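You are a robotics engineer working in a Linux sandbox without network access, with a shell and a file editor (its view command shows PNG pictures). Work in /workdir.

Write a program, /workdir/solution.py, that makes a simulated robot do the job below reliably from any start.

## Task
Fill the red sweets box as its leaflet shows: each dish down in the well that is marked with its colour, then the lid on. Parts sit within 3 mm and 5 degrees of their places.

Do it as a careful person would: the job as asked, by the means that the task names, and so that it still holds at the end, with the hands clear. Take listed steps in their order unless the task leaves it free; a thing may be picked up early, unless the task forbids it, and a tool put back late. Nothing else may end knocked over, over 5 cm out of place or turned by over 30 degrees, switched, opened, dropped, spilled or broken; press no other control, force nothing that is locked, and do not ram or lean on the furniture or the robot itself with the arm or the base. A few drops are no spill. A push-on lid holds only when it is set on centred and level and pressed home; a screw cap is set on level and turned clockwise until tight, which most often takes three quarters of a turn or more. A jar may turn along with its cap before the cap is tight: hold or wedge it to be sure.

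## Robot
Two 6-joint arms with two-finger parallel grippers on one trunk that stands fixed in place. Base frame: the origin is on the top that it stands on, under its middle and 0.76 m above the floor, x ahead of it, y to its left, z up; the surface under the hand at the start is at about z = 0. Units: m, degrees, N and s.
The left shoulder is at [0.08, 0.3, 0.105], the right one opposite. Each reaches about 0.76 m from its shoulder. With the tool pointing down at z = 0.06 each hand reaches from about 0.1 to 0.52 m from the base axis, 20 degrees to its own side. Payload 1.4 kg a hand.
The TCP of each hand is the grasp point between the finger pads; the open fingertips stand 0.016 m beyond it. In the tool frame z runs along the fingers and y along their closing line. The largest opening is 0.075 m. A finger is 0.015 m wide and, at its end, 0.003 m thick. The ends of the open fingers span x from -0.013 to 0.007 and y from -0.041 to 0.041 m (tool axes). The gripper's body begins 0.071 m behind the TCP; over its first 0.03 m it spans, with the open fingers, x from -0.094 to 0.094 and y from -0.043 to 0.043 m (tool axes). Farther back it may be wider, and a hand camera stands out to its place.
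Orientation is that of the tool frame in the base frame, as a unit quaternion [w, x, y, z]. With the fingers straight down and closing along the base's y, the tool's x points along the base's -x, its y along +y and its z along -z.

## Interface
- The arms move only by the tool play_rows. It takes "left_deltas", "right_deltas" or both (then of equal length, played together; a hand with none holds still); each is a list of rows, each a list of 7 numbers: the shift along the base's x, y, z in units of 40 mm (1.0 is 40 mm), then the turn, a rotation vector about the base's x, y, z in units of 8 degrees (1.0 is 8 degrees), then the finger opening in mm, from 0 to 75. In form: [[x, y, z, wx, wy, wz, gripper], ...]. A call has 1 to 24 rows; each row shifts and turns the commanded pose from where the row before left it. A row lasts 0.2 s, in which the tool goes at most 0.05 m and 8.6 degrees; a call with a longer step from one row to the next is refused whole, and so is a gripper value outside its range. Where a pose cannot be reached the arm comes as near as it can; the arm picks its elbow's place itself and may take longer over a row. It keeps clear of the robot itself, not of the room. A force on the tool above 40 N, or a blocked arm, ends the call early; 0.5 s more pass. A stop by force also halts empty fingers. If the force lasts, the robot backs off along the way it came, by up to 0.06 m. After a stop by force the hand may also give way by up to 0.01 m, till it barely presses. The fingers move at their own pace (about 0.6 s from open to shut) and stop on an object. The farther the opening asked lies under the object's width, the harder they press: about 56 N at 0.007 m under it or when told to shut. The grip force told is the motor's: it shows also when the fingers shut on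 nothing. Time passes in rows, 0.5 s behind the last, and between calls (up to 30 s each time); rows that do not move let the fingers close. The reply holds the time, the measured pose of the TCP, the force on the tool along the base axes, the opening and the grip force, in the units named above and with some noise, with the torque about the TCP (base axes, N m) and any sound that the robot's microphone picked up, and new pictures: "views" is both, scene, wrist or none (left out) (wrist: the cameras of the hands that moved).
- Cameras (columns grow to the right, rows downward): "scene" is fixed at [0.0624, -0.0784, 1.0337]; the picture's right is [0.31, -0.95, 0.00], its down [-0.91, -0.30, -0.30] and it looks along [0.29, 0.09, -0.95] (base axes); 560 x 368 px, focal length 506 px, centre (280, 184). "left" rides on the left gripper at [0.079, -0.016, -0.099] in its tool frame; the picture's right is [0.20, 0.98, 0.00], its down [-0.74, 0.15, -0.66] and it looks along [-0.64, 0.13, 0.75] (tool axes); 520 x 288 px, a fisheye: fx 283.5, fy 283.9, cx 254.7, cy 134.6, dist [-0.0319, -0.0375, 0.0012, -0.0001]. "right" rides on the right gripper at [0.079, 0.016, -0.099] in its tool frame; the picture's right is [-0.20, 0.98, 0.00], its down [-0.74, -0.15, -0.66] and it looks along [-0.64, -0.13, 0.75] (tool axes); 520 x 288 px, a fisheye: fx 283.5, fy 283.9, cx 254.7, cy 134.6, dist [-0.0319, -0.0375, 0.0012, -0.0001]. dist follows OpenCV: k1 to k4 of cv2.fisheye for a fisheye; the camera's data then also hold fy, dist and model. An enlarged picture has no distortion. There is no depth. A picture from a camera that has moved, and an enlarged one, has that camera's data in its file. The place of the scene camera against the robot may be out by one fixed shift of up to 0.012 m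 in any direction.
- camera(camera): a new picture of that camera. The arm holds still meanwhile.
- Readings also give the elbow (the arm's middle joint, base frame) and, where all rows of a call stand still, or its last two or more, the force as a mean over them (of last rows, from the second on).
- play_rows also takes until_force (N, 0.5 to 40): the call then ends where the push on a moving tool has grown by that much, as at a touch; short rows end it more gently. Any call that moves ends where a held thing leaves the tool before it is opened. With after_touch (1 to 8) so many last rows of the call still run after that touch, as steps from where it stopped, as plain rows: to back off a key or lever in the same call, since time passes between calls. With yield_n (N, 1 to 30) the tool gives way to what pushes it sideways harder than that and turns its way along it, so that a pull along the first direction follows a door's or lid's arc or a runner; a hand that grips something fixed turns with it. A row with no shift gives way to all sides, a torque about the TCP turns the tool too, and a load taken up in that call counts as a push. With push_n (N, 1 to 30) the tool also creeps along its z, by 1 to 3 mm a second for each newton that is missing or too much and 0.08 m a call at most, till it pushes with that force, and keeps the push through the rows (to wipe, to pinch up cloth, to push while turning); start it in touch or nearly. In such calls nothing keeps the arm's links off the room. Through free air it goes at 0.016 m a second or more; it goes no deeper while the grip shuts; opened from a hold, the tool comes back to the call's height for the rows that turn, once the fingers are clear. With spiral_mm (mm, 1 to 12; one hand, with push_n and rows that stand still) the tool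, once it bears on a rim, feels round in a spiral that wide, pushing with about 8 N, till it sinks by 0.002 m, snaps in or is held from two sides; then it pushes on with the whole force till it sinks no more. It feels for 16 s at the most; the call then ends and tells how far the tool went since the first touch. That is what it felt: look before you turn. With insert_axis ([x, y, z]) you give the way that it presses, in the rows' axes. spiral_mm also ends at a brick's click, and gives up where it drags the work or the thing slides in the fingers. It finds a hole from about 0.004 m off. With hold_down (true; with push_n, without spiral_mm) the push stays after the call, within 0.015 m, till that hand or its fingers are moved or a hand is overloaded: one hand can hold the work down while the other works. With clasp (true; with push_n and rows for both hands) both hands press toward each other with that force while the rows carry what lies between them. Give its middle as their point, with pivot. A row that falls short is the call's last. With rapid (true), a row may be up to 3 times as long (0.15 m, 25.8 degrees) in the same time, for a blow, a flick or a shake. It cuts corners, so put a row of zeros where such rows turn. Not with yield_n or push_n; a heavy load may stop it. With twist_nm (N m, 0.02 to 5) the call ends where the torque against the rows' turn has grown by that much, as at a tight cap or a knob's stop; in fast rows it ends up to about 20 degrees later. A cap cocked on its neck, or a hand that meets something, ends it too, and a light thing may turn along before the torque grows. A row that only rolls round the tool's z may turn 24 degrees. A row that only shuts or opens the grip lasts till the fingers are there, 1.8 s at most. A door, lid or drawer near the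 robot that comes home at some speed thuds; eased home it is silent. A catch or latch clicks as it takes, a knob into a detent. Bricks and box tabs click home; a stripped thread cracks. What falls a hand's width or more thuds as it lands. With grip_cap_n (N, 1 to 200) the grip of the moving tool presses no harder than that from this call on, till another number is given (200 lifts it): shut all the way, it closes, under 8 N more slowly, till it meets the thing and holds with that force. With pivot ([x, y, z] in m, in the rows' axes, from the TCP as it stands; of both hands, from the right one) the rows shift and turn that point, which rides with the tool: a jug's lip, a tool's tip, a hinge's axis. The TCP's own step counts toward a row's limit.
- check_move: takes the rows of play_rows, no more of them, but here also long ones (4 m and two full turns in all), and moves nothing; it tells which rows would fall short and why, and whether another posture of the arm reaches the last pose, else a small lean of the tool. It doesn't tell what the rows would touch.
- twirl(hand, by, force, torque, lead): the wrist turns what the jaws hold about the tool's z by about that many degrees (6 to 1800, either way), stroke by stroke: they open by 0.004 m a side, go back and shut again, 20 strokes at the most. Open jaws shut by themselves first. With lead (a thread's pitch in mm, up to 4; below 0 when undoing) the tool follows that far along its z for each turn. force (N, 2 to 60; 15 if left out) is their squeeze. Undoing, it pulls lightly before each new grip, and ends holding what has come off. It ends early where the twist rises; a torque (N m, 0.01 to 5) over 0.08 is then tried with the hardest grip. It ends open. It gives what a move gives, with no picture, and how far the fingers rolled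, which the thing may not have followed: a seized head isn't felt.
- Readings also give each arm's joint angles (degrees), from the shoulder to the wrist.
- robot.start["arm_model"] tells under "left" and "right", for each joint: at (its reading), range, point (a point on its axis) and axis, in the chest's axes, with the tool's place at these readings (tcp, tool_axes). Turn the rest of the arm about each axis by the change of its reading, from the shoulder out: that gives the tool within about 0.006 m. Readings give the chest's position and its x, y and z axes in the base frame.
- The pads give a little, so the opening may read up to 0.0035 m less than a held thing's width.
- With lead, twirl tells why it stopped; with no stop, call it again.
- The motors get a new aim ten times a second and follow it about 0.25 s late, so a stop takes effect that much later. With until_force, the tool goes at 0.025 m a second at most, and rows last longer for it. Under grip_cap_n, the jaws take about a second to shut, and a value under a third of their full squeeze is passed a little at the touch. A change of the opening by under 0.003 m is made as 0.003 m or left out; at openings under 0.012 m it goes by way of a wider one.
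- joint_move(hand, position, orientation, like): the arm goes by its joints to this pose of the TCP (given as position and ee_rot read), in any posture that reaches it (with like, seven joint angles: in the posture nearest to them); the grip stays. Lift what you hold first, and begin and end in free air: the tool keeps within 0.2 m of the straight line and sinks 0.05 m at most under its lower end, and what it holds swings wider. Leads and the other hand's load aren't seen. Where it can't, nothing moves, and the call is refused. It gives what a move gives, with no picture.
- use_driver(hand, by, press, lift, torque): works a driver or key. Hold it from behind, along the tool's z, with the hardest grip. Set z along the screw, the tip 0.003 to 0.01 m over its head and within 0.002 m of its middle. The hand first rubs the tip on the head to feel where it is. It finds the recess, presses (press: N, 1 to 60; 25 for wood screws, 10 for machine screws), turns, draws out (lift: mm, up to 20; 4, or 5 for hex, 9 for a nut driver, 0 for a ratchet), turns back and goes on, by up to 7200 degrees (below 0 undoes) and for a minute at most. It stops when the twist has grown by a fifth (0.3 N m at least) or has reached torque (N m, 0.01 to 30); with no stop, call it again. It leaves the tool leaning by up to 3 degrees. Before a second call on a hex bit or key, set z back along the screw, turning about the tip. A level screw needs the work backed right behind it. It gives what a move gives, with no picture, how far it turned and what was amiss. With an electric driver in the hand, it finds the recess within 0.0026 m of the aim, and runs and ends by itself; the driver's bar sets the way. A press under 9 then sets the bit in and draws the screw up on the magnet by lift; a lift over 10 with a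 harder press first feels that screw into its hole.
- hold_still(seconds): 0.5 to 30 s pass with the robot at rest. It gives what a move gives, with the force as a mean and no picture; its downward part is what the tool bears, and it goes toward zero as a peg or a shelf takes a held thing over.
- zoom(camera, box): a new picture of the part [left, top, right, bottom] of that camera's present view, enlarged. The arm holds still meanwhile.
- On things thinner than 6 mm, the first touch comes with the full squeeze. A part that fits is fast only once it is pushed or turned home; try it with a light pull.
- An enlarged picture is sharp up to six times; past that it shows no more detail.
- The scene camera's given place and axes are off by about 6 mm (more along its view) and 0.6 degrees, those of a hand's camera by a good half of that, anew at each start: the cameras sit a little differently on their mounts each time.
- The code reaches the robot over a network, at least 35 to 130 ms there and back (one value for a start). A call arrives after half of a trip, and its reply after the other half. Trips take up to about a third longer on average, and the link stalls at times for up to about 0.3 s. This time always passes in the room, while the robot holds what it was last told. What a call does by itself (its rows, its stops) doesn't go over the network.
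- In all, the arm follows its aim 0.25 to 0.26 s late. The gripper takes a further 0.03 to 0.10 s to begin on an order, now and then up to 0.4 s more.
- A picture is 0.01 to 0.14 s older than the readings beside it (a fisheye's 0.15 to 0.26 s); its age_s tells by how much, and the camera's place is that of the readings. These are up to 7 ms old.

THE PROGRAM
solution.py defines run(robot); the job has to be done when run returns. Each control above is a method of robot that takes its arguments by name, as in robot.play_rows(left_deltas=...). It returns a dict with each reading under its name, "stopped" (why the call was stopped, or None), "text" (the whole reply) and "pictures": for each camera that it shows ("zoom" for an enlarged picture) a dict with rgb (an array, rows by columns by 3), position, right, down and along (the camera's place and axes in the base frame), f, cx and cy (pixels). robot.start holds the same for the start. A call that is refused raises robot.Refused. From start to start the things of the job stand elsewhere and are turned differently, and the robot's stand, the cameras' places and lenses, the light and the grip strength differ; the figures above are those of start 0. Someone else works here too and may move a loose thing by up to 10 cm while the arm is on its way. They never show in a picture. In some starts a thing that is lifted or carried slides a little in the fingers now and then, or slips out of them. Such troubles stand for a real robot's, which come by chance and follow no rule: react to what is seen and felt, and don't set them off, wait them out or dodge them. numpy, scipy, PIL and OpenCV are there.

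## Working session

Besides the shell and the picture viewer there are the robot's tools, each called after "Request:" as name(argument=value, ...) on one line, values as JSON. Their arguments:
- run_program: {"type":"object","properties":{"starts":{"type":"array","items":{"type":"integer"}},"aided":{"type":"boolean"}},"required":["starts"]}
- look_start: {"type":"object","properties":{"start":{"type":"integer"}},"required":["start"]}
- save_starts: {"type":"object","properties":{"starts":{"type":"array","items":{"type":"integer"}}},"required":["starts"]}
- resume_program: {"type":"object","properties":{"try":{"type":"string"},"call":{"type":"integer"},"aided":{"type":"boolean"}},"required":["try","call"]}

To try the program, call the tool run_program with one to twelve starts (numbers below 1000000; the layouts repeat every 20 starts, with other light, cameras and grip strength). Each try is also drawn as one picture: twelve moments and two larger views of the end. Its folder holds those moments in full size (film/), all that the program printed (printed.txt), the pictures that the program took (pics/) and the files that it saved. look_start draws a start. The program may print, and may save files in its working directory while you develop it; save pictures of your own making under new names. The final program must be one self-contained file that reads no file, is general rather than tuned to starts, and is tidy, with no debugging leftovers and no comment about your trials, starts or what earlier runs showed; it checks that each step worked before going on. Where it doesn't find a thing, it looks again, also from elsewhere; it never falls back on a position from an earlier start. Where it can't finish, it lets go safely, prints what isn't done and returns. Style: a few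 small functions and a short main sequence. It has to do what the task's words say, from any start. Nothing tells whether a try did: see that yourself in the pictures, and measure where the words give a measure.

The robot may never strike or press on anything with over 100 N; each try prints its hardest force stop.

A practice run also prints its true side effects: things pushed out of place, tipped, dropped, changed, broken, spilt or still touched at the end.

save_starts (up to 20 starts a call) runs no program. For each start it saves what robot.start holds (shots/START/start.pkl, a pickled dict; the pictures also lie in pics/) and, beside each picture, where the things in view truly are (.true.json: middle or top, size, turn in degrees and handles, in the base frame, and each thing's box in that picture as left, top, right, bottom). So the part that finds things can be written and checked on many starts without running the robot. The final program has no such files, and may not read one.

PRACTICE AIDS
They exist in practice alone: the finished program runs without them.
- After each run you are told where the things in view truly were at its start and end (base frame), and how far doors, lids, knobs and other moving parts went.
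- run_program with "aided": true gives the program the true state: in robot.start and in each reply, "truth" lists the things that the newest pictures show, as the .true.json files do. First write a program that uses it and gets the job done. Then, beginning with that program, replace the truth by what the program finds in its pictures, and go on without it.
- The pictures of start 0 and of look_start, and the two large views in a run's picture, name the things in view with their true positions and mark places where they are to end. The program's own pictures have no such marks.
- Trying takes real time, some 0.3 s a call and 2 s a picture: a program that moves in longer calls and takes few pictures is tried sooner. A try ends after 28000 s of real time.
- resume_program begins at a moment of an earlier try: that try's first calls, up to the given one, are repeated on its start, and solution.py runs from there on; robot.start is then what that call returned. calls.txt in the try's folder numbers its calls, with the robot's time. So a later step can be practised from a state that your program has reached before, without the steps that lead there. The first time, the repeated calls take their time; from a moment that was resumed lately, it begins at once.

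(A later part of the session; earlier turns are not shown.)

Request:
run_program(starts=[312,313,314,315,316,317,318,319,320,322,327,330])

```text
start 312: the program ran to its end; ended at 358 s after 316 calls; force stops 0; side effects: none; picture: runs/043_start312/film.png
truly, at the start (base frame, m): sweets box base middle [0.355, 0.0, 0.011], turned -90.0 degrees; coconut dish middle [0.145, 0.121, 0.015], turned 16.0 degrees; melon seed dish middle [0.445, 0.2, 0.015], turned -94.0 degrees; winter melon dish middle [0.204, 0.343, 0.015], turned 4.0 degrees; kumquat dish middle [0.315, 0.198, 0.015], turned -95.0 degrees; tamarind dish middle [0.345, 0.336, 0.015], turned -103.0 degrees; ginger dish middle [0.486, 0.332, 0.015], turned -84.0 degrees; lotus seed dish middle [0.428, -0.167, 0.023], turned -89.0 degrees; sweets box lid middle [0.258, -0.289, 0.041], turned -85.0 degrees; sweets box leaflet middle [0.641, 0.074, 0.133], turned -90.0 degrees
truly, at the end (base frame, m): sweets box base middle [0.355, 0.0, 0.011], turned -90.0 degrees; coconut dish middle [0.419, 0.0, 0.027], turned -89.0 degrees; melon seed dish middle [0.387, 0.056, 0.027], turned -30.0 degrees; winter melon dish middle [0.322, 0.056, 0.027], turned 30.0 degrees; kumquat dish middle [0.29, 0.0, 0.027], turned 90.0 degrees; tamarind dish middle [0.322, -0.055, 0.027], turned 150.0 degrees; ginger dish middle [0.387, -0.056, 0.027], turned -150.0 degrees; lotus seed dish middle [0.354, 0.0, 0.035], turned -30.0 degrees; sweets box lid middle [0.355, -0.001, 0.053], turned -30.0 degrees
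pink: it slipped out of the fingers
The box is filled and closed.

start 313: the program ran to its end; ended at 353 s after 289 calls; force stops 0; side effects: none; picture: runs/043_start313/film.png
truly, at the start (base frame, m): sweets box base middle [0.355, 0.0, 0.011], turned -90.0 degrees; coconut dish middle [0.152, 0.05, 0.015], turned -159.0 degrees; melon seed dish middle [0.437, 0.197, 0.015], turned -99.0 degrees; winter melon dish middle [0.233, 0.281, 0.015], turned -103.0 degrees; kumquat dish middle [0.355, 0.19, 0.015], turned -88.0 degrees; tamarind dish middle [0.352, 0.346, 0.015], turned -103.0 degrees; ginger dish middle [0.503, 0.328, 0.015], turned -71.0 degrees; lotus seed dish middle [0.47, -0.165, 0.023], turned -80.0 degrees; sweets box lid middle [0.284, -0.295, 0.041], turned -97.0 degrees; sweets box leaflet middle [0.628, 0.022, 0.133], turned -90.0 degrees; dining chair middle [0.55, 0.403, -0.342], turned 0.0 degrees
truly, at the end (base frame, m): sweets box base middle [0.355, 0.0, 0.011], turned -90.0 degrees; coconut dish middle [0.419, -0.001, 0.027], turned -90.0 degrees; melon seed dish middle [0.387, 0.055, 0.027], turned -30.0 degrees; winter melon dish middle [0.322, 0.055, 0.027], turned 30.0 degrees; kumquat dish middle [0.291, -0.001, 0.027], turned 90.0 degrees; tamarind dish middle [0.323, -0.056, 0.027], turned 150.0 degrees; ginger dish middle [0.387, -0.055, 0.027], turned -150.0 degrees; lotus seed dish middle [0.355, 0.0, 0.035], turned -89.0 degrees; sweets box lid middle [0.354, -0.001, 0.053], turned -30.0 degrees
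green: it is not where it was
The box is filled and closed.

start 314: the program ran to its end; ended at 308 s after 252 calls; force stops 0; side effects: none; picture: runs/043_start314/film.png
truly, at the start (base frame, m): sweets box base middle [0.355, 0.0, 0.011], turned -90.0 degrees; coconut dish middle [0.163, -0.076, 0.015], turned -99.0 degrees; melon seed dish middle [0.458, 0.201, 0.015], turned -99.0 degrees; winter melon dish middle [0.133, 0.135, 0.015], turned -129.0 degrees; kumquat dish middle [0.253, 0.199, 0.015], turned -118.0 degrees; tamarind dish middle [0.273, 0.344, 0.015], turned -110.0 degrees; ginger dish middle [0.42, 0.354, 0.015], turned -86.0 degrees; lotus seed dish middle [0.44, -0.164, 0.023], turned -86.0 degrees; sweets box lid middle [0.272, -0.311, 0.041], turned -93.0 degrees; sweets box leaflet middle [0.625, 0.093, 0.133], turned -91.0 degrees
truly, at the end (base frame, m): sweets box base middle [0.355, 0.0, 0.011], turned -90.0 degrees; coconut dish middle [0.419, -0.001, 0.027], turned -90.0 degrees; melon seed dish middle [0.386, 0.055, 0.027], turned -30.0 degrees; winter melon dish middle [0.323, 0.056, 0.027], turned 30.0 degrees; kumquat dish middle [0.29, -0.001, 0.027], turned 90.0 degrees; tamarind dish middle [0.322, -0.055, 0.027], turned 150.0 degrees; ginger dish middle [0.387, -0.055, 0.027], turned -150.0 degrees; lotus seed dish middle [0.354, 0.0, 0.035], turned -90.0 degrees; sweets box lid middle [0.354, -0.001, 0.053], turned -30.0 degrees
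The box is filled and closed.

start 315: the program ran to its end; ended at 389 s after 322 calls; force stops 0; side effects: none; picture: runs/043_start315/film.png
truly, at the start (base frame, m): sweets box base middle [0.355, 0.0, 0.011], turned -90.0 degrees; coconut dish middle [0.192, 0.235, 0.015], turned -26.0 degrees; melon seed dish middle [0.439, 0.201, 0.015], turned -87.0 degrees; winter melon dish middle [0.187, 0.35, 0.015], turned 149.0 degrees; kumquat dish middle [0.354, 0.203, 0.015], turned -96.0 degrees; tamarind dish middle [0.32, 0.326, 0.015], turned -87.0 degrees; ginger dish middle [0.431, 0.33, 0.015], turned -84.0 degrees; lotus seed dish middle [0.47, -0.165, 0.023], turned -80.0 degrees; sweets box lid middle [0.284, -0.285, 0.041], turned -86.0 degrees; sweets box leaflet middle [0.62, 0.038, 0.133], turned -90.0 degrees
truly, at the end (base frame, m): sweets box base middle [0.355, 0.0, 0.011], turned -90.0 degrees; coconut dish middle [0.419, 0.0, 0.027], turned -89.0 degrees; melon seed dish middle [0.388, 0.055, 0.027], turned -30.0 degrees; winter melon dish middle [0.322, 0.055, 0.027], turned 30.0 degrees; kumquat dish middle [0.291, 0.001, 0.027], turned 90.0 degrees; tamarind dish middle [0.322, -0.056, 0.027], turned 150.0 degrees; ginger dish middle [0.387, -0.056, 0.027], turned -150.0 degrees; lotus seed dish middle [0.354, 0.0, 0.035], turned -90.0 degrees; sweets box lid middle [0.354, 0.001, 0.053], turned -30.0 degrees
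yellow: it slipped out of the fingers
The box is filled and closed.

start 316: the program ran to its end; ended at 439 s after 353 calls; force stops 0; side effects: none; picture: runs/043_start316/film.png
truly, at the start (base frame, m): sweets box base middle [0.355, 0.0, 0.011], turned -90.0 degrees; coconut dish middle [0.171, 0.031, 0.015], turned -80.0 degrees; melon seed dish middle [0.471, 0.201, 0.015], turned -91.0 degrees; winter melon dish middle [0.265, 0.325, 0.015], turned -90.0 degrees; kumquat dish middle [0.366, 0.225, 0.015], turned -91.0 degrees; tamarind dish middle [0.179, 0.256, 0.015], turned -73.0 degrees; ginger dish middle [0.525, 0.345, 0.015], turned -103.0 degrees; lotus seed dish middle [0.47, -0.165, 0.023], turned -80.0 degrees; sweets box lid middle [0.312, -0.297, 0.041], turned -87.0 degrees; sweets box leaflet middle [0.63, 0.047, 0.133], turned -92.0 degrees
truly, at the end (base frame, m): sweets box base middle [0.355, 0.0, 0.011], turned -90.0 degrees; coconut dish middle [0.419, 0.0, 0.027], turned -91.0 degrees; melon seed dish middle [0.386, 0.056, 0.027], turned -30.0 degrees; winter melon dish middle [0.324, 0.055, 0.027], turned 30.0 degrees; kumquat dish middle [0.291, 0.0, 0.027], turned 90.0 degrees; tamarind dish middle [0.322, -0.055, 0.027], turned 150.0 degrees; ginger dish middle [0.386, -0.056, 0.027], turned -150.0 degrees; lotus seed dish middle [0.354, 0.0, 0.035], turned -90.0 degrees; sweets box lid middle [0.354, 0.0, 0.053], turned -30.0 degrees
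red: it is not where it was
The box is filled and closed.

start 317: the program ran to its end; ended at 345 s after 293 calls; force stops 0; side effects: none; picture: runs/043_start317/film.png
truly, at the start (base frame, m): sweets box base middle [0.355, 0.0, 0.011], turned -90.0 degrees; coconut dish middle [0.16, 0.171, 0.015], turned -89.0 degrees; melon seed dish middle [0.442, 0.198, 0.015], turned -83.0 degrees; winter melon dish middle [0.202, 0.358, 0.015], turned -174.0 degrees; kumquat dish middle [0.342, 0.196, 0.015], turned -96.0 degrees; tamarind dish middle [0.311, 0.335, 0.015], turned -86.0 degrees; ginger dish middle [0.501, 0.329, 0.015], turned -103.0 degrees; lotus seed dish middle [0.47, -0.165, 0.023], turned -80.0 degrees; sweets box lid middle [0.308, -0.295, 0.041], turned -91.0 degrees; sweets box leaflet middle [0.622, 0.044, 0.133], turned -92.0 degrees
truly, at the end (base frame, m): sweets box base middle [0.355, 0.0, 0.011], turned -90.0 degrees; coconut dish middle [0.419, 0.0, 0.027], turned -90.0 degrees; melon seed dish middle [0.387, 0.056, 0.027], turned -29.0 degrees; winter melon dish middle [0.322, 0.056, 0.027], turned 30.0 degrees; kumquat dish middle [0.291, 0.0, 0.027], turned 90.0 degrees; tamarind dish middle [0.322, -0.055, 0.027], turned 150.0 degrees; ginger dish middle [0.387, -0.055, 0.027], turned -150.0 degrees; lotus seed dish middle [0.355, 0.0, 0.035], turned -90.0 degrees; sweets box lid middle [0.355, 0.001, 0.053], turned -30.0 degrees
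The box is filled and closed.

start 318: the program ran to its end; ended at 372 s after 299 calls; force stops 0; side effects: none; picture: runs/043_start318/film.png
truly, at the start (base frame, m): sweets box base middle [0.355, 0.0, 0.011], turned -90.0 degrees; coconut dish middle [0.149, 0.129, 0.015], turned 108.0 degrees; melon seed dish middle [0.465, 0.193, 0.015], turned -94.0 degrees; winter melon dish middle [0.213, 0.273, 0.015], turned -70.0 degrees; kumquat dish middle [0.145, -0.019, 0.015], turned -177.0 degrees; tamarind dish middle [0.346, 0.223, 0.015], turned -76.0 degrees; ginger dish middle [0.523, 0.349, 0.015], turned -104.0 degrees; lotus seed dish middle [0.415, -0.201, 0.023], turned -84.0 degrees; sweets box lid middle [0.253, -0.271, 0.041], turned 89.0 degrees; sweets box leaflet middle [0.63, 0.04, 0.133], turned -88.0 degrees
truly, at the end (base frame, m): sweets box base middle [0.355, 0.0, 0.011], turned -90.0 degrees; coconut dish middle [0.419, 0.0, 0.027], turned -90.0 degrees; melon seed dish middle [0.387, 0.055, 0.027], turned -30.0 degrees; winter melon dish middle [0.324, 0.056, 0.027], turned 30.0 degrees; kumquat dish middle [0.291, -0.001, 0.027], turned 90.0 degrees; tamarind dish middle [0.322, -0.055, 0.027], turned 150.0 degrees; ginger dish middle [0.387, -0.056, 0.027], turned -150.0 degrees; lotus seed dish middle [0.355, 0.0, 0.035], turned -90.0 degrees; sweets box lid middle [0.355, -0.001, 0.053], turned 150.0 degrees
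red: it is not where it was
The box is filled and closed.

start 319: the program ran to its end; ended at 340 s after 272 calls; force stops 0; side effects: none; picture: runs/043_start319/film.png
truly, at the start (base frame, m): sweets box base middle [0.355, 0.0, 0.011], turned -90.0 degrees; coconut dish middle [0.163, 0.04, 0.015], turned -65.0 degrees; melon seed dish middle [0.429, 0.196, 0.015], turned -98.0 degrees; winter melon dish middle [0.189, 0.339, 0.015], turned -115.0 degrees; kumquat dish middle [0.189, 0.203, 0.015], turned -95.0 degrees; tamarind dish middle [0.343, 0.332, 0.015], turned -94.0 degrees; ginger dish middle [0.529, 0.33, 0.015], turned -78.0 degrees; lotus seed dish middle [0.47, -0.165, 0.023], turned -80.0 degrees; sweets box lid middle [0.285, -0.311, 0.041], turned -109.0 degrees; sweets box leaflet middle [0.619, 0.02, 0.133], turned -90.0 degrees
truly, at the end (base frame, m): sweets box base middle [0.355, 0.0, 0.011], turned -90.0 degrees; coconut dish middle [0.419, 0.0, 0.027], turned -89.0 degrees; melon seed dish middle [0.387, 0.056, 0.027], turned -30.0 degrees; winter melon dish middle [0.323, 0.056, 0.027], turned 30.0 degrees; kumquat dish middle [0.291, 0.0, 0.027], turned 90.0 degrees; tamarind dish middle [0.322, -0.055, 0.027], turned 150.0 degrees; ginger dish middle [0.387, -0.056, 0.027], turned -150.0 degrees; lotus seed dish middle [0.354, 0.0, 0.035], turned -90.0 degrees; sweets box lid middle [0.354, 0.0, 0.053], turned -90.0 degrees
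The box is filled and closed.

start 320: the program ran to its end; ended at 406 s after 393 calls; force stops 0; side effects: none; picture: runs/043_start320/film.png
truly, at the start (base frame, m): sweets box base middle [0.359, -0.008, 0.011], turned -91.0 degrees; coconut dish middle [0.18, 0.171, 0.015], turned -92.0 degrees; melon seed dish middle [0.432, 0.192, 0.015], turned -90.0 degrees; winter melon dish middle [0.184, 0.3, 0.015], turned -23.0 degrees; kumquat dish middle [0.344, 0.194, 0.015], turned -83.0 degrees; tamarind dish middle [0.305, 0.362, 0.015], turned -108.0 degrees; ginger dish middle [0.411, 0.327, 0.015], turned -82.0 degrees; lotus seed dish middle [0.174, 0.019, 0.023], turned -61.0 degrees; sweets box lid middle [0.255, -0.298, 0.041], turned -81.0 degrees; sweets box leaflet middle [0.608, 0.108, 0.133], turned -88.0 degrees; dining chair middle [0.55, 0.403, -0.342], turned 0.0 degrees
truly, at the end (base frame, m): sweets box base middle [0.359, -0.008, 0.011], turned -91.0 degrees; coconut dish middle [0.423, -0.009, 0.027], turned -91.0 degrees; melon seed dish middle [0.392, 0.046, 0.027], turned -31.0 degrees; winter melon dish middle [0.329, 0.048, 0.027], turned 29.0 degrees; kumquat dish middle [0.295, -0.007, 0.027], turned 89.0 degrees; tamarind dish middle [0.325, -0.063, 0.027], turned 149.0 degrees; ginger dish middle [0.39, -0.065, 0.027], turned -152.0 degrees; lotus seed dish middle [0.359, -0.008, 0.035], turned -92.0 degrees; sweets box lid middle [0.358, -0.009, 0.053], turned -32.0 degrees
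The box is filled and closed.

start 322: the program ran to its end; ended at 373 s after 344 calls; force stops 0; side effects: none; picture: runs/043_start322/film.png
truly, at the start (base frame, m): sweets box base middle [0.355, 0.0, 0.011], turned -90.0 degrees; coconut dish middle [0.261, 0.204, 0.015], turned -83.0 degrees; melon seed dish middle [0.412, 0.202, 0.015], turned -90.0 degrees; winter melon dish middle [0.155, 0.228, 0.015], turned -84.0 degrees; kumquat dish middle [0.157, 0.043, 0.015], turned 85.0 degrees; tamarind dish middle [0.254, 0.351, 0.015], turned -118.0 degrees; ginger dish middle [0.478, 0.336, 0.015], turned -72.0 degrees; lotus seed dish middle [0.47, -0.165, 0.023], turned -80.0 degrees; sweets box lid middle [0.311, -0.308, 0.041], turned -93.0 degrees; sweets box leaflet middle [0.639, 0.113, 0.133], turned -91.0 degrees; dining chair middle [0.55, 0.403, -0.342], turned 0.0 degrees
truly, at the end (base frame, m): sweets box base middle [0.355, 0.0, 0.011], turned -90.0 degrees; coconut dish middle [0.419, 0.0, 0.027], turned -90.0 degrees; melon seed dish middle [0.387, 0.055, 0.027], turned -30.0 degrees; winter melon dish middle [0.322, 0.055, 0.027], turned 30.0 degrees; kumquat dish middle [0.291, 0.0, 0.027], turned 90.0 degrees; tamarind dish middle [0.323, -0.055, 0.027], turned 150.0 degrees; ginger dish middle [0.387, -0.056, 0.027], turned -150.0 degrees; lotus seed dish middle [0.354, 0.0, 0.035], turned -90.0 degrees; sweets box lid middle [0.354, 0.001, 0.053], turned -30.0 degrees
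The box is filled and closed.

start 327: the program ran to its end; ended at 366 s after 302 calls; force stops 0; side effects: none; picture: runs/043_start327/film.png
truly, at the start (base frame, m): sweets box base middle [0.355, 0.0, 0.011], turned -90.0 degrees; coconut dish middle [0.213, 0.269, 0.015], turned -163.0 degrees; melon seed dish middle [0.441, 0.191, 0.015], turned -86.0 degrees; winter melon dish middle [0.173, 0.384, 0.015], turned -159.0 degrees; kumquat dish middle [0.364, 0.207, 0.015], turned -89.0 degrees; tamarind dish middle [0.339, 0.348, 0.015], turned -94.0 degrees; ginger dish middle [0.491, 0.352, 0.015], turned -105.0 degrees; lotus seed dish middle [0.471, -0.165, 0.023], turned -81.0 degrees; sweets box lid middle [0.302, -0.291, 0.041], turned -97.0 degrees; sweets box leaflet middle [0.626, 0.024, 0.133], turned -92.0 degrees
truly, at the end (base frame, m): sweets box base middle [0.355, 0.0, 0.011], turned -90.0 degrees; coconut dish middle [0.419, 0.0, 0.027], turned -90.0 degrees; melon seed dish middle [0.388, 0.055, 0.027], turned -30.0 degrees; winter melon dish middle [0.324, 0.056, 0.027], turned 30.0 degrees; kumquat dish middle [0.29, 0.001, 0.027], turned 90.0 degrees; tamarind dish middle [0.323, -0.055, 0.027], turned 150.0 degrees; ginger dish middle [0.388, -0.055, 0.027], turned -150.0 degrees; lotus seed dish middle [0.355, 0.0, 0.035], turned -90.0 degrees; sweets box lid middle [0.355, -0.001, 0.053], turned -30.0 degrees
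red: it is not where it was
The box is filled and closed.

start 330: the program ran to its end; ended at 543 s after 401 calls; force stops 0; side effects: none; picture: runs/043_start330/film.png
truly, at the start (base frame, m): sweets box base middle [0.261, 0.037, 0.011], turned 1.0 degrees; coconut dish middle [0.202, 0.229, 0.015], turned -31.0 degrees; melon seed dish middle [0.438, 0.237, 0.015], turned -89.0 degrees; winter melon dish middle [0.152, 0.405, 0.015], turned -122.0 degrees; kumquat dish middle [0.305, 0.236, 0.015], turned -90.0 degrees; tamarind dish middle [0.291, 0.391, 0.015], turned -83.0 degrees; ginger dish middle [0.407, 0.369, 0.015], turned -111.0 degrees; lotus seed dish middle [0.443, -0.002, 0.023], turned -46.0 degrees; sweets box lid middle [0.304, -0.21, 0.041], turned -92.0 degrees; sweets box leaflet middle [0.628, 0.122, 0.133], turned -87.0 degrees
truly, at the end (base frame, m): sweets box base middle [0.261, 0.037, 0.011], turned 1.0 degrees; coconut dish middle [0.261, 0.101, 0.027], turned 1.0 degrees; melon seed dish middle [0.205, 0.069, 0.027], turned 61.0 degrees; winter melon dish middle [0.205, 0.004, 0.027], turned 121.0 degrees; kumquat dish middle [0.262, -0.028, 0.027], turned -179.0 degrees; tamarind dish middle [0.317, 0.005, 0.027], turned -119.0 degrees; ginger dish middle [0.316, 0.069, 0.027], turned -59.0 degrees; lotus seed dish middle [0.261, 0.036, 0.035], turned 1.0 degrees; sweets box lid middle [0.26, 0.036, 0.053], turned -59.0 degrees
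The box is filled and closed.
```

Request:
run_program(starts=[321,323,324,325,326,328,329,331,332,336,342,350])

```text
start 321: the program ran to its end; ended at 342 s after 280 calls; force stops 0; side effects: none; picture: runs/044_start321/film.png
truly, at the start (base frame, m): sweets box base middle [0.355, 0.0, 0.011], turned -90.0 degrees; coconut dish middle [0.166, 0.056, 0.015], turned -75.0 degrees; melon seed dish middle [0.417, 0.199, 0.015], turned -68.0 degrees; winter melon dish middle [0.265, 0.325, 0.015], turned -90.0 degrees; kumquat dish middle [0.182, 0.201, 0.015], turned -45.0 degrees; tamarind dish middle [0.345, 0.34, 0.015], turned -91.0 degrees; ginger dish middle [0.466, 0.342, 0.015], turned -105.0 degrees; lotus seed dish middle [0.47, -0.165, 0.023], turned -80.0 degrees; sweets box lid middle [0.283, -0.276, 0.041], turned -101.0 degrees; sweets box leaflet middle [0.619, 0.02, 0.133], turned -90.0 degrees
truly, at the end (base frame, m): sweets box base middle [0.355, 0.0, 0.011], turned -90.0 degrees; coconut dish middle [0.419, 0.0, 0.027], turned -89.0 degrees; melon seed dish middle [0.387, 0.055, 0.027], turned -29.0 degrees; winter melon dish middle [0.322, 0.056, 0.027], turned 30.0 degrees; kumquat dish middle [0.291, 0.0, 0.027], turned 90.0 degrees; tamarind dish middle [0.322, -0.055, 0.027], turned 150.0 degrees; ginger dish middle [0.387, -0.056, 0.027], turned -150.0 degrees; lotus seed dish middle [0.355, 0.001, 0.035], turned -90.0 degrees; sweets box lid middle [0.354, -0.001, 0.053], turned -90.0 degrees
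orange: it slipped out of the fingers
The box is filled and closed.

start 323: the program ran to its end; ended at 327 s after 279 calls; force stops 0; side effects: none; picture: runs/044_start323/film.png
truly, at the start (base frame, m): sweets box base middle [0.307, 0.005, 0.011], turned -4.0 degrees; coconut dish middle [0.205, 0.2, 0.015], turned -92.0 degrees; melon seed dish middle [0.448, 0.199, 0.015], turned -84.0 degrees; winter melon dish middle [0.193, 0.319, 0.015], turned 157.0 degrees; kumquat dish middle [0.339, 0.2, 0.015], turned -85.0 degrees; tamarind dish middle [0.332, 0.33, 0.015], turned -67.0 degrees; ginger dish middle [0.433, 0.351, 0.015], turned -77.0 degrees; lotus seed dish middle [0.492, -0.165, 0.023], turned -84.0 degrees; sweets box lid middle [0.301, -0.318, 0.041], turned -95.0 degrees; sweets box leaflet middle [0.614, 0.115, 0.133], turned -89.0 degrees
truly, at the end (base frame, m): sweets box base middle [0.307, 0.005, 0.011], turned -4.0 degrees; coconut dish middle [0.312, 0.07, 0.027], turned -4.0 degrees; melon seed dish middle [0.254, 0.042, 0.027], turned 56.0 degrees; winter melon dish middle [0.249, -0.023, 0.027], turned 116.0 degrees; kumquat dish middle [0.303, -0.058, 0.027], turned 176.0 degrees; tamarind dish middle [0.36, -0.03, 0.027], turned -124.0 degrees; ginger dish middle [0.365, 0.034, 0.027], turned -64.0 degrees; lotus seed dish middle [0.307, 0.006, 0.035], turned -64.0 degrees; sweets box lid middle [0.306, 0.005, 0.053], turned -64.0 degrees
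red: it slipped out of the fingers
The box is filled and closed.

start 324: the program ran to its end; ended at 332 s after 297 calls; force stops 0; side effects: none; picture: runs/044_start324/film.png
truly, at the start (base frame, m): sweets box base middle [0.355, 0.0, 0.011], turned -90.0 degrees; coconut dish middle [0.169, 0.092, 0.015], turned -32.0 degrees; melon seed dish middle [0.455, 0.198, 0.015], turned -95.0 degrees; winter melon dish middle [0.17, 0.305, 0.015], turned -93.0 degrees; kumquat dish middle [0.289, 0.201, 0.015], turned -107.0 degrees; tamarind dish middle [0.33, 0.353, 0.015], turned -91.0 degrees; ginger dish middle [0.445, 0.365, 0.015], turned -85.0 degrees; lotus seed dish middle [0.47, -0.165, 0.023], turned -80.0 degrees; sweets box lid middle [0.319, -0.277, 0.041], turned -88.0 degrees; sweets box leaflet middle [0.615, 0.065, 0.133], turned -90.0 degrees
truly, at the end (base frame, m): sweets box base middle [0.355, 0.0, 0.011], turned -90.0 degrees; coconut dish middle [0.419, 0.0, 0.027], turned -90.0 degrees; melon seed dish middle [0.387, 0.056, 0.027], turned -30.0 degrees; winter melon dish middle [0.323, 0.056, 0.027], turned 30.0 degrees; kumquat dish middle [0.291, 0.001, 0.027], turned 90.0 degrees; tamarind dish middle [0.322, -0.055, 0.027], turned 150.0 degrees; ginger dish middle [0.388, -0.056, 0.027], turned -150.0 degrees; lotus seed dish middle [0.354, 0.0, 0.035], turned -90.0 degrees; sweets box lid middle [0.354, 0.0, 0.053], turned -30.0 degrees
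The box is filled and closed.

start 325: the program ran to its end; ended at 370 s after 284 calls; force stops 0; side effects: none; picture: runs/044_start325/film.png
truly, at the start (base frame, m): sweets box base middle [0.355, 0.0, 0.011], turned -90.0 degrees; coconut dish middle [0.139, 0.106, 0.015], turned -70.0 degrees; melon seed dish middle [0.466, 0.195, 0.015], turned -100.0 degrees; winter melon dish middle [0.203, 0.342, 0.015], turned 4.0 degrees; kumquat dish middle [0.348, 0.202, 0.015], turned -79.0 degrees; tamarind dish middle [0.349, 0.334, 0.015], turned -74.0 degrees; ginger dish middle [0.46, 0.34, 0.015], turned -102.0 degrees; lotus seed dish middle [0.47, -0.165, 0.023], turned -80.0 degrees; sweets box lid middle [0.293, -0.311, 0.041], turned -106.0 degrees; sweets box leaflet middle [0.62, 0.036, 0.133], turned -91.0 degrees; dining chair middle [0.55, 0.403, -0.342], turned 0.0 degrees
truly, at the end (base frame, m): sweets box base middle [0.355, 0.0, 0.011], turned -90.0 degrees; coconut dish middle [0.419, 0.0, 0.027], turned -90.0 degrees; melon seed dish middle [0.388, 0.055, 0.027], turned -30.0 degrees; winter melon dish middle [0.323, 0.056, 0.027], turned 30.0 degrees; kumquat dish middle [0.291, 0.0, 0.027], turned 90.0 degrees; tamarind dish middle [0.322, -0.055, 0.027], turned 150.0 degrees; ginger dish middle [0.387, -0.055, 0.027], turned -150.0 degrees; lotus seed dish middle [0.355, 0.0, 0.035], turned -90.0 degrees; sweets box lid middle [0.355, -0.001, 0.053], turned -30.0 degrees
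orange: it is not where it was
The box is filled and closed.

start 326: the program ran to its end; ended at 350 s after 273 calls; force stops 0; side effects: none; picture: runs/044_start326/film.png
truly, at the start (base frame, m): sweets box base middle [0.355, 0.0, 0.011], turned -90.0 degrees; coconut dish middle [0.162, 0.013, 0.015], turned -178.0 degrees; melon seed dish middle [0.449, 0.202, 0.015], turned -81.0 degrees; winter melon dish middle [0.196, 0.268, 0.015], turned 123.0 degrees; kumquat dish middle [0.358, 0.195, 0.015], turned -82.0 degrees; tamarind dish middle [0.323, 0.324, 0.015], turned -85.0 degrees; ginger dish middle [0.495, 0.343, 0.015], turned -82.0 degrees; lotus seed dish middle [0.47, -0.165, 0.023], turned -80.0 degrees; sweets box lid middle [0.314, -0.296, 0.041], turned -85.0 degrees; sweets box leaflet middle [0.631, 0.025, 0.133], turned -88.0 degrees
truly, at the end (base frame, m): sweets box base middle [0.355, 0.0, 0.011], turned -90.0 degrees; coconut dish middle [0.419, 0.0, 0.027], turned -90.0 degrees; melon seed dish middle [0.387, 0.055, 0.027], turned -29.0 degrees; winter melon dish middle [0.323, 0.056, 0.027], turned 30.0 degrees; kumquat dish middle [0.291, 0.0, 0.027], turned 90.0 degrees; tamarind dish middle [0.323, -0.055, 0.027], turned 150.0 degrees; ginger dish middle [0.388, -0.056, 0.027], turned -150.0 degrees; lotus seed dish middle [0.355, -0.001, 0.035], turned -90.0 degrees; sweets box lid middle [0.354, 0.0, 0.053], turned -30.0 degrees
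red: it is not where it was
The box is filled and closed.

start 328: the program ran to its end; ended at 355 s after 303 calls; force stops 0; side effects: none; picture: runs/044_start328/film.png
truly, at the start (base frame, m): sweets box base middle [0.355, 0.0, 0.011], turned -90.0 degrees; coconut dish middle [0.163, -0.003, 0.015], turned -50.0 degrees; melon seed dish middle [0.445, 0.2, 0.015], turned -94.0 degrees; winter melon dish middle [0.195, 0.379, 0.015], turned 96.0 degrees; kumquat dish middle [0.261, 0.206, 0.015], turned -102.0 degrees; tamarind dish middle [0.302, 0.346, 0.015], turned -87.0 degrees; ginger dish middle [0.459, 0.338, 0.015], turned -98.0 degrees; lotus seed dish middle [0.466, -0.165, 0.023], turned -84.0 degrees; sweets box lid middle [0.274, -0.271, 0.041], turned -98.0 degrees; sweets box leaflet middle [0.624, 0.04, 0.133], turned -93.0 degrees
truly, at the end (base frame, m): sweets box base middle [0.355, 0.0, 0.011], turned -90.0 degrees; coconut dish middle [0.419, -0.001, 0.027], turned -90.0 degrees; melon seed dish middle [0.387, 0.055, 0.027], turned -29.0 degrees; winter melon dish middle [0.323, 0.056, 0.027], turned 30.0 degrees; kumquat dish middle [0.291, 0.0, 0.027], turned 90.0 degrees; tamarind dish middle [0.322, -0.055, 0.027], turned 150.0 degrees; ginger dish middle [0.387, -0.056, 0.027], turned -150.0 degrees; lotus seed dish middle [0.355, 0.0, 0.035], turned -31.0 degrees; sweets box lid middle [0.354, 0.0, 0.053], turned -90.0 degrees
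white: it slipped out of the fingers
white: it slipped out of the fingers
pink: it slipped out of the fingers
The box is filled and closed.

start 329: the program ran to its end; ended at 361 s after 289 calls; force stops 0; side effects: none; picture: runs/044_start329/film.png
truly, at the start (base frame, m): sweets box base middle [0.355, 0.0, 0.011], turned -90.0 degrees; coconut dish middle [0.159, 0.048, 0.015], turned 92.0 degrees; melon seed dish middle [0.435, 0.199, 0.015], turned -90.0 degrees; winter melon dish middle [0.207, 0.324, 0.015], turned 143.0 degrees; kumquat dish middle [0.349, 0.23, 0.015], turned -79.0 degrees; tamarind dish middle [0.212, 0.197, 0.015], turned -100.0 degrees; ginger dish middle [0.464, 0.323, 0.015], turned -89.0 degrees; lotus seed dish middle [0.47, -0.165, 0.023], turned -80.0 degrees; sweets box lid middle [0.293, -0.315, 0.041], turned -89.0 degrees; sweets box leaflet middle [0.629, 0.045, 0.133], turned -87.0 degrees
truly, at the end (base frame, m): sweets box base middle [0.355, 0.0, 0.011], turned -90.0 degrees; coconut dish middle [0.419, 0.0, 0.027], turned -91.0 degrees; melon seed dish middle [0.387, 0.056, 0.027], turned -30.0 degrees; winter melon dish middle [0.324, 0.056, 0.027], turned 30.0 degrees; kumquat dish middle [0.291, 0.0, 0.027], turned 90.0 degrees; tamarind dish middle [0.322, -0.055, 0.027], turned 150.0 degrees; ginger dish middle [0.387, -0.056, 0.027], turned -150.0 degrees; lotus seed dish middle [0.355, 0.0, 0.035], turned -30.0 degrees; sweets box lid middle [0.355, 0.0, 0.053], turned -31.0 degrees
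pink: it slipped out of the fingers
The box is filled and closed.

start 331: the program ran to its end; ended at 338 s after 286 calls; force stops 0; side effects: none; picture: runs/044_start331/film.png
truly, at the start (base frame, m): sweets box base middle [0.355, 0.0, 0.011], turned -90.0 degrees; coconut dish middle [0.179, 0.113, 0.015], turned -8.0 degrees; melon seed dish middle [0.45, 0.206, 0.015], turned -89.0 degrees; winter melon dish middle [0.265, 0.325, 0.015], turned -90.0 degrees; kumquat dish middle [0.345, 0.204, 0.015], turned -87.0 degrees; tamarind dish middle [0.167, 0.231, 0.015], turned 69.0 degrees; ginger dish middle [0.51, 0.348, 0.015], turned -87.0 degrees; lotus seed dish middle [0.47, -0.165, 0.023], turned -80.0 degrees; sweets box lid middle [0.237, -0.278, 0.041], turned -95.0 degrees; sweets box leaflet middle [0.622, 0.047, 0.133], turned -88.0 degrees
truly, at the end (base frame, m): sweets box base middle [0.355, 0.0, 0.011], turned -90.0 degrees; coconut dish middle [0.419, 0.0, 0.027], turned -90.0 degrees; melon seed dish middle [0.387, 0.055, 0.027], turned -30.0 degrees; winter melon dish middle [0.323, 0.055, 0.027], turned 30.0 degrees; kumquat dish middle [0.291, 0.0, 0.027], turned 90.0 degrees; tamarind dish middle [0.322, -0.055, 0.027], turned 150.0 degrees; ginger dish middle [0.387, -0.056, 0.027], turned -150.0 degrees; lotus seed dish middle [0.354, 0.0, 0.035], turned -90.0 degrees; sweets box lid middle [0.354, -0.001, 0.053], turned -30.0 degrees
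The box is filled and closed.

start 332: the program ran to its end; ended at 343 s after 311 calls; force stops 0; side effects: none; picture: runs/044_start332/film.png
truly, at the start (base frame, m): sweets box base middle [0.355, 0.0, 0.011], turned -90.0 degrees; coconut dish middle [0.145, 0.121, 0.015], turned 16.0 degrees; melon seed dish middle [0.445, 0.2, 0.015], turned -94.0 degrees; winter melon dish middle [0.204, 0.343, 0.015], turned 4.0 degrees; kumquat dish middle [0.315, 0.198, 0.015], turned -95.0 degrees; tamarind dish middle [0.345, 0.336, 0.015], turned -103.0 degrees; ginger dish middle [0.486, 0.332, 0.015], turned -84.0 degrees; lotus seed dish middle [0.428, -0.167, 0.023], turned -89.0 degrees; sweets box lid middle [0.258, -0.289, 0.041], turned -85.0 degrees; sweets box leaflet middle [0.641, 0.074, 0.133], turned -90.0 degrees
truly, at the end (base frame, m): sweets box base middle [0.355, 0.0, 0.011], turned -90.0 degrees; coconut dish middle [0.419, 0.0, 0.027], turned -90.0 degrees; melon seed dish middle [0.387, 0.055, 0.027], turned -30.0 degrees; winter melon dish middle [0.322, 0.055, 0.027], turned 30.0 degrees; kumquat dish middle [0.291, 0.0, 0.027], turned 90.0 degrees; tamarind dish middle [0.323, -0.055, 0.027], turned 150.0 degrees; ginger dish middle [0.387, -0.056, 0.027], turned -150.0 degrees; lotus seed dish middle [0.355, 0.0, 0.035], turned -90.0 degrees; sweets box lid middle [0.355, -0.001, 0.053], turned -30.0 degrees
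The box is filled and closed.

start 336: the program ran to its end; ended at 329 s after 281 calls; force stops 0; side effects: none; picture: runs/044_start336/film.png
truly, at the start (base frame, m): sweets box base middle [0.355, 0.0, 0.011], turned -90.0 degrees; coconut dish middle [0.171, 0.031, 0.015], turned -80.0 degrees; melon seed dish middle [0.471, 0.201, 0.015], turned -91.0 degrees; winter melon dish middle [0.265, 0.325, 0.015], turned -90.0 degrees; kumquat dish middle [0.366, 0.225, 0.015], turned -91.0 degrees; tamarind dish middle [0.179, 0.256, 0.015], turned -73.0 degrees; ginger dish middle [0.525, 0.345, 0.015], turned -103.0 degrees; lotus seed dish middle [0.47, -0.165, 0.023], turned -80.0 degrees; sweets box lid middle [0.312, -0.297, 0.041], turned -87.0 degrees; sweets box leaflet middle [0.63, 0.047, 0.133], turned -92.0 degrees
truly, at the end (base frame, m): sweets box base middle [0.355, 0.0, 0.011], turned -90.0 degrees; coconut dish middle [0.419, -0.001, 0.027], turned -90.0 degrees; melon seed dish middle [0.387, 0.055, 0.027], turned -30.0 degrees; winter melon dish middle [0.322, 0.056, 0.027], turned 30.0 degrees; kumquat dish middle [0.291, 0.001, 0.027], turned 90.0 degrees; tamarind dish middle [0.322, -0.055, 0.027], turned 150.0 degrees; ginger dish middle [0.387, -0.055, 0.027], turned -150.0 degrees; lotus seed dish middle [0.354, 0.0, 0.035], turned -90.0 degrees; sweets box lid middle [0.354, -0.001, 0.053], turned -30.0 degrees
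The box is filled and closed.

start 342: the program ran to its end; ended at 359 s after 327 calls; force stops 0; side effects: none; picture: runs/044_start342/film.png
truly, at the start (base frame, m): sweets box base middle [0.355, 0.0, 0.011], turned -90.0 degrees; coconut dish middle [0.261, 0.204, 0.015], turned -83.0 degrees; melon seed dish middle [0.412, 0.202, 0.015], turned -90.0 degrees; winter melon dish middle [0.155, 0.228, 0.015], turned -84.0 degrees; kumquat dish middle [0.157, 0.043, 0.015], turned 85.0 degrees; tamarind dish middle [0.254, 0.351, 0.015], turned -118.0 degrees; ginger dish middle [0.478, 0.336, 0.015], turned -72.0 degrees; lotus seed dish middle [0.47, -0.165, 0.023], turned -80.0 degrees; sweets box lid middle [0.311, -0.308, 0.041], turned -93.0 degrees; sweets box leaflet middle [0.639, 0.113, 0.133], turned -91.0 degrees; dining chair middle [0.55, 0.403, -0.342], turned 0.0 degrees
truly, at the end (base frame, m): sweets box base middle [0.355, 0.0, 0.011], turned -90.0 degrees; coconut dish middle [0.419, 0.001, 0.027], turned -90.0 degrees; melon seed dish middle [0.386, 0.055, 0.027], turned -30.0 degrees; winter melon dish middle [0.323, 0.055, 0.027], turned 30.0 degrees; kumquat dish middle [0.291, 0.0, 0.027], turned 90.0 degrees; tamarind dish middle [0.322, -0.055, 0.027], turned 150.0 degrees; ginger dish middle [0.386, -0.056, 0.027], turned -150.0 degrees; lotus seed dish middle [0.354, 0.0, 0.035], turned -30.0 degrees; sweets box lid middle [0.354, 0.0, 0.053], turned -30.0 degrees
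pink: it slipped out of the fingers
The box is filled and closed.

start 350: the program ran to its end; ended at 401 s after 357 calls; force stops 0; side effects: none; picture: runs/044_start350/film.png
truly, at the start (base frame, m): sweets box base middle [0.261, 0.037, 0.011], turned 1.0 degrees; coconut dish middle [0.202, 0.229, 0.015], turned -31.0 degrees; melon seed dish middle [0.438, 0.237, 0.015], turned -89.0 degrees; winter melon dish middle [0.152, 0.405, 0.015], turned -122.0 degrees; kumquat dish middle [0.305, 0.236, 0.015], turned -90.0 degrees; tamarind dish middle [0.291, 0.391, 0.015], turned -83.0 degrees; ginger dish middle [0.407, 0.369, 0.015], turned -111.0 degrees; lotus seed dish middle [0.443, -0.002, 0.023], turned -46.0 degrees; sweets box lid middle [0.304, -0.21, 0.041], turned -92.0 degrees; sweets box leaflet middle [0.628, 0.122, 0.133], turned -87.0 degrees
truly, at the end (base frame, m): sweets box base middle [0.261, 0.037, 0.011], turned 1.0 degrees; coconut dish middle [0.26, 0.1, 0.027], turned 1.0 degrees; melon seed dish middle [0.205, 0.068, 0.027], turned 61.0 degrees; winter melon dish middle [0.205, 0.004, 0.027], turned 121.0 degrees; kumquat dish middle [0.262, -0.028, 0.027], turned -179.0 degrees; tamarind dish middle [0.316, 0.005, 0.027], turned -119.0 degrees; ginger dish middle [0.316, 0.07, 0.027], turned -59.0 degrees; lotus seed dish middle [0.26, 0.036, 0.035], turned 1.0 degrees; sweets box lid middle [0.26, 0.036, 0.053], turned -59.0 degrees
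yellow: it slipped out of the fingers
brown: it slipped out of the fingers
brown: it slipped out of the fingers
The box is filled and closed.
```

View /workdir/runs/043_start330/film.png

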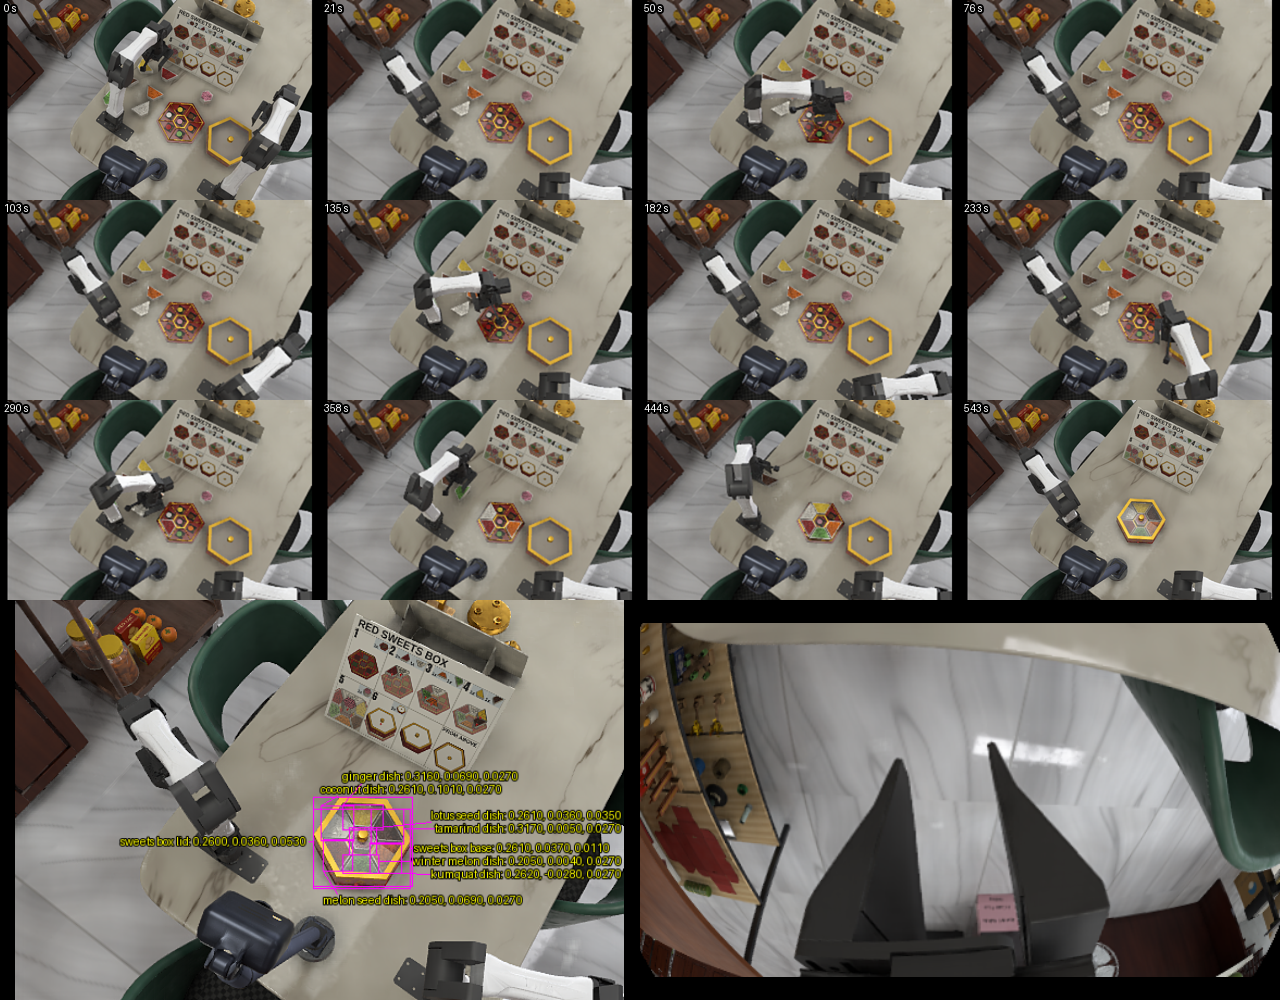

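```bash
cd /workdir && cmp solution.py dev/sol_v11.py && echo "same as tested build" && python3 -m py_compile solution.py && wc -l solution.py && echo "--- imports" && grep -nE '^(import|from) ' solution.py && echo "--- file access / leftovers" && (grep -nEi 'open\(|pickle|imread|imwrite|np\.(load|save)|truth|debug|TODO|start [0-9]' solution.py || echo none) && ls -ld --time-style=full-iso solution.py runs/043* runs/044* | head -30
```

```text
same as tested build
1122 solution.py
--- imports
6:from collections import namedtuple
7:from contextlib import suppress
8:from copy import copy
9:from itertools import product
10:from operator import itemgetter
12:import cv2
13:import numpy as np
14:from numpy.linalg import inv, norm
15:from scipy.optimize import linear_sum_assignment
16:from scipy.spatial import ConvexHull
17:from scipy.spatial.transform import Rotation
--- file access / leftovers
none
drwxr-xr-x 4 agent agent  4096 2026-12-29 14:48:01.752955438 +0000 runs/043_start312
drwxr-xr-x 4 agent agent  4096 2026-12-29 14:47:28.620953854 +0000 runs/043_start313
drwxr-xr-x 4 agent agent  4096 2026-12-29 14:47:06.568952800 +0000 runs/043_start314
drwxr-xr-x 4 agent agent  4096 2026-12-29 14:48:04.360955562 +0000 runs/043_start315
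drwxr-xr-x 4 agent agent  4096 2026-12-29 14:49:01.672958302 +0000 runs/043_start316
drwxr-xr-x 4 agent agent  4096 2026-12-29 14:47:51.308954938 +0000 runs/043_start317
drwxr-xr-x 4 agent agent  4096 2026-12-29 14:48:15.876956113 +0000 runs/043_start318
drwxr-xr-x 4 agent agent  4096 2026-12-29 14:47:42.792954531 +0000 runs/043_start319
drwxr-xr-x 4 agent agent  4096 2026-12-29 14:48:44.712957491 +0000 runs/043_start320
drwxr-xr-x 4 agent agent  4096 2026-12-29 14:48:20.932956355 +0000 runs/043_start322
drwxr-xr-x 4 agent agent  4096 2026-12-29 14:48:09.840955824 +0000 runs/043_start327
drwxr-xr-x 4 agent agent  4096 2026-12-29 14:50:11.452961638 +0000 runs/043_start330
drwxr-xr-x 4 agent agent  4096 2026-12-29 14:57:28.372982526 +0000 runs/044_start321
drwxr-xr-x 4 agent agent  4096 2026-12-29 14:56:33.404979898 +0000 runs/044_start323
drwxr-xr-x 4 agent agent  4096 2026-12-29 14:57:24.432982337 +0000 runs/044_start324
drwxr-xr-x 4 agent agent  4096 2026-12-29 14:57:49.344983528 +0000 runs/044_start325
drwxr-xr-x 4 agent agent  4096 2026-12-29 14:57:29.456982578 +0000 runs/044_start326
drwxr-xr-x 4 agent agent  4096 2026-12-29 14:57:19.904982121 +0000 runs/044_start328
drwxr-xr-x 4 agent agent  4096 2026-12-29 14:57:40.756983118 +0000 runs/044_start329
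drwxr-xr-x 4 agent agent  4096 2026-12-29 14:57:17.324981998 +0000 runs/044_start331
drwxr-xr-x 4 agent agent  4096 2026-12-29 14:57:42.948983223 +0000 runs/044_start332
drwxr-xr-x 4 agent agent  4096 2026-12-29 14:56:55.952980976 +0000 runs/044_start336
drwxr-xr-x 4 agent agent  4096 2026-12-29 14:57:29.840982596 +0000 runs/044_start342
drwxr-xr-x 4 agent agent  4096 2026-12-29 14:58:15.340984771 +0000 runs/044_start350
-rw-r--r-- 1 agent agent 57821 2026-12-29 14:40:29.121472845 +0000 solution.py
```

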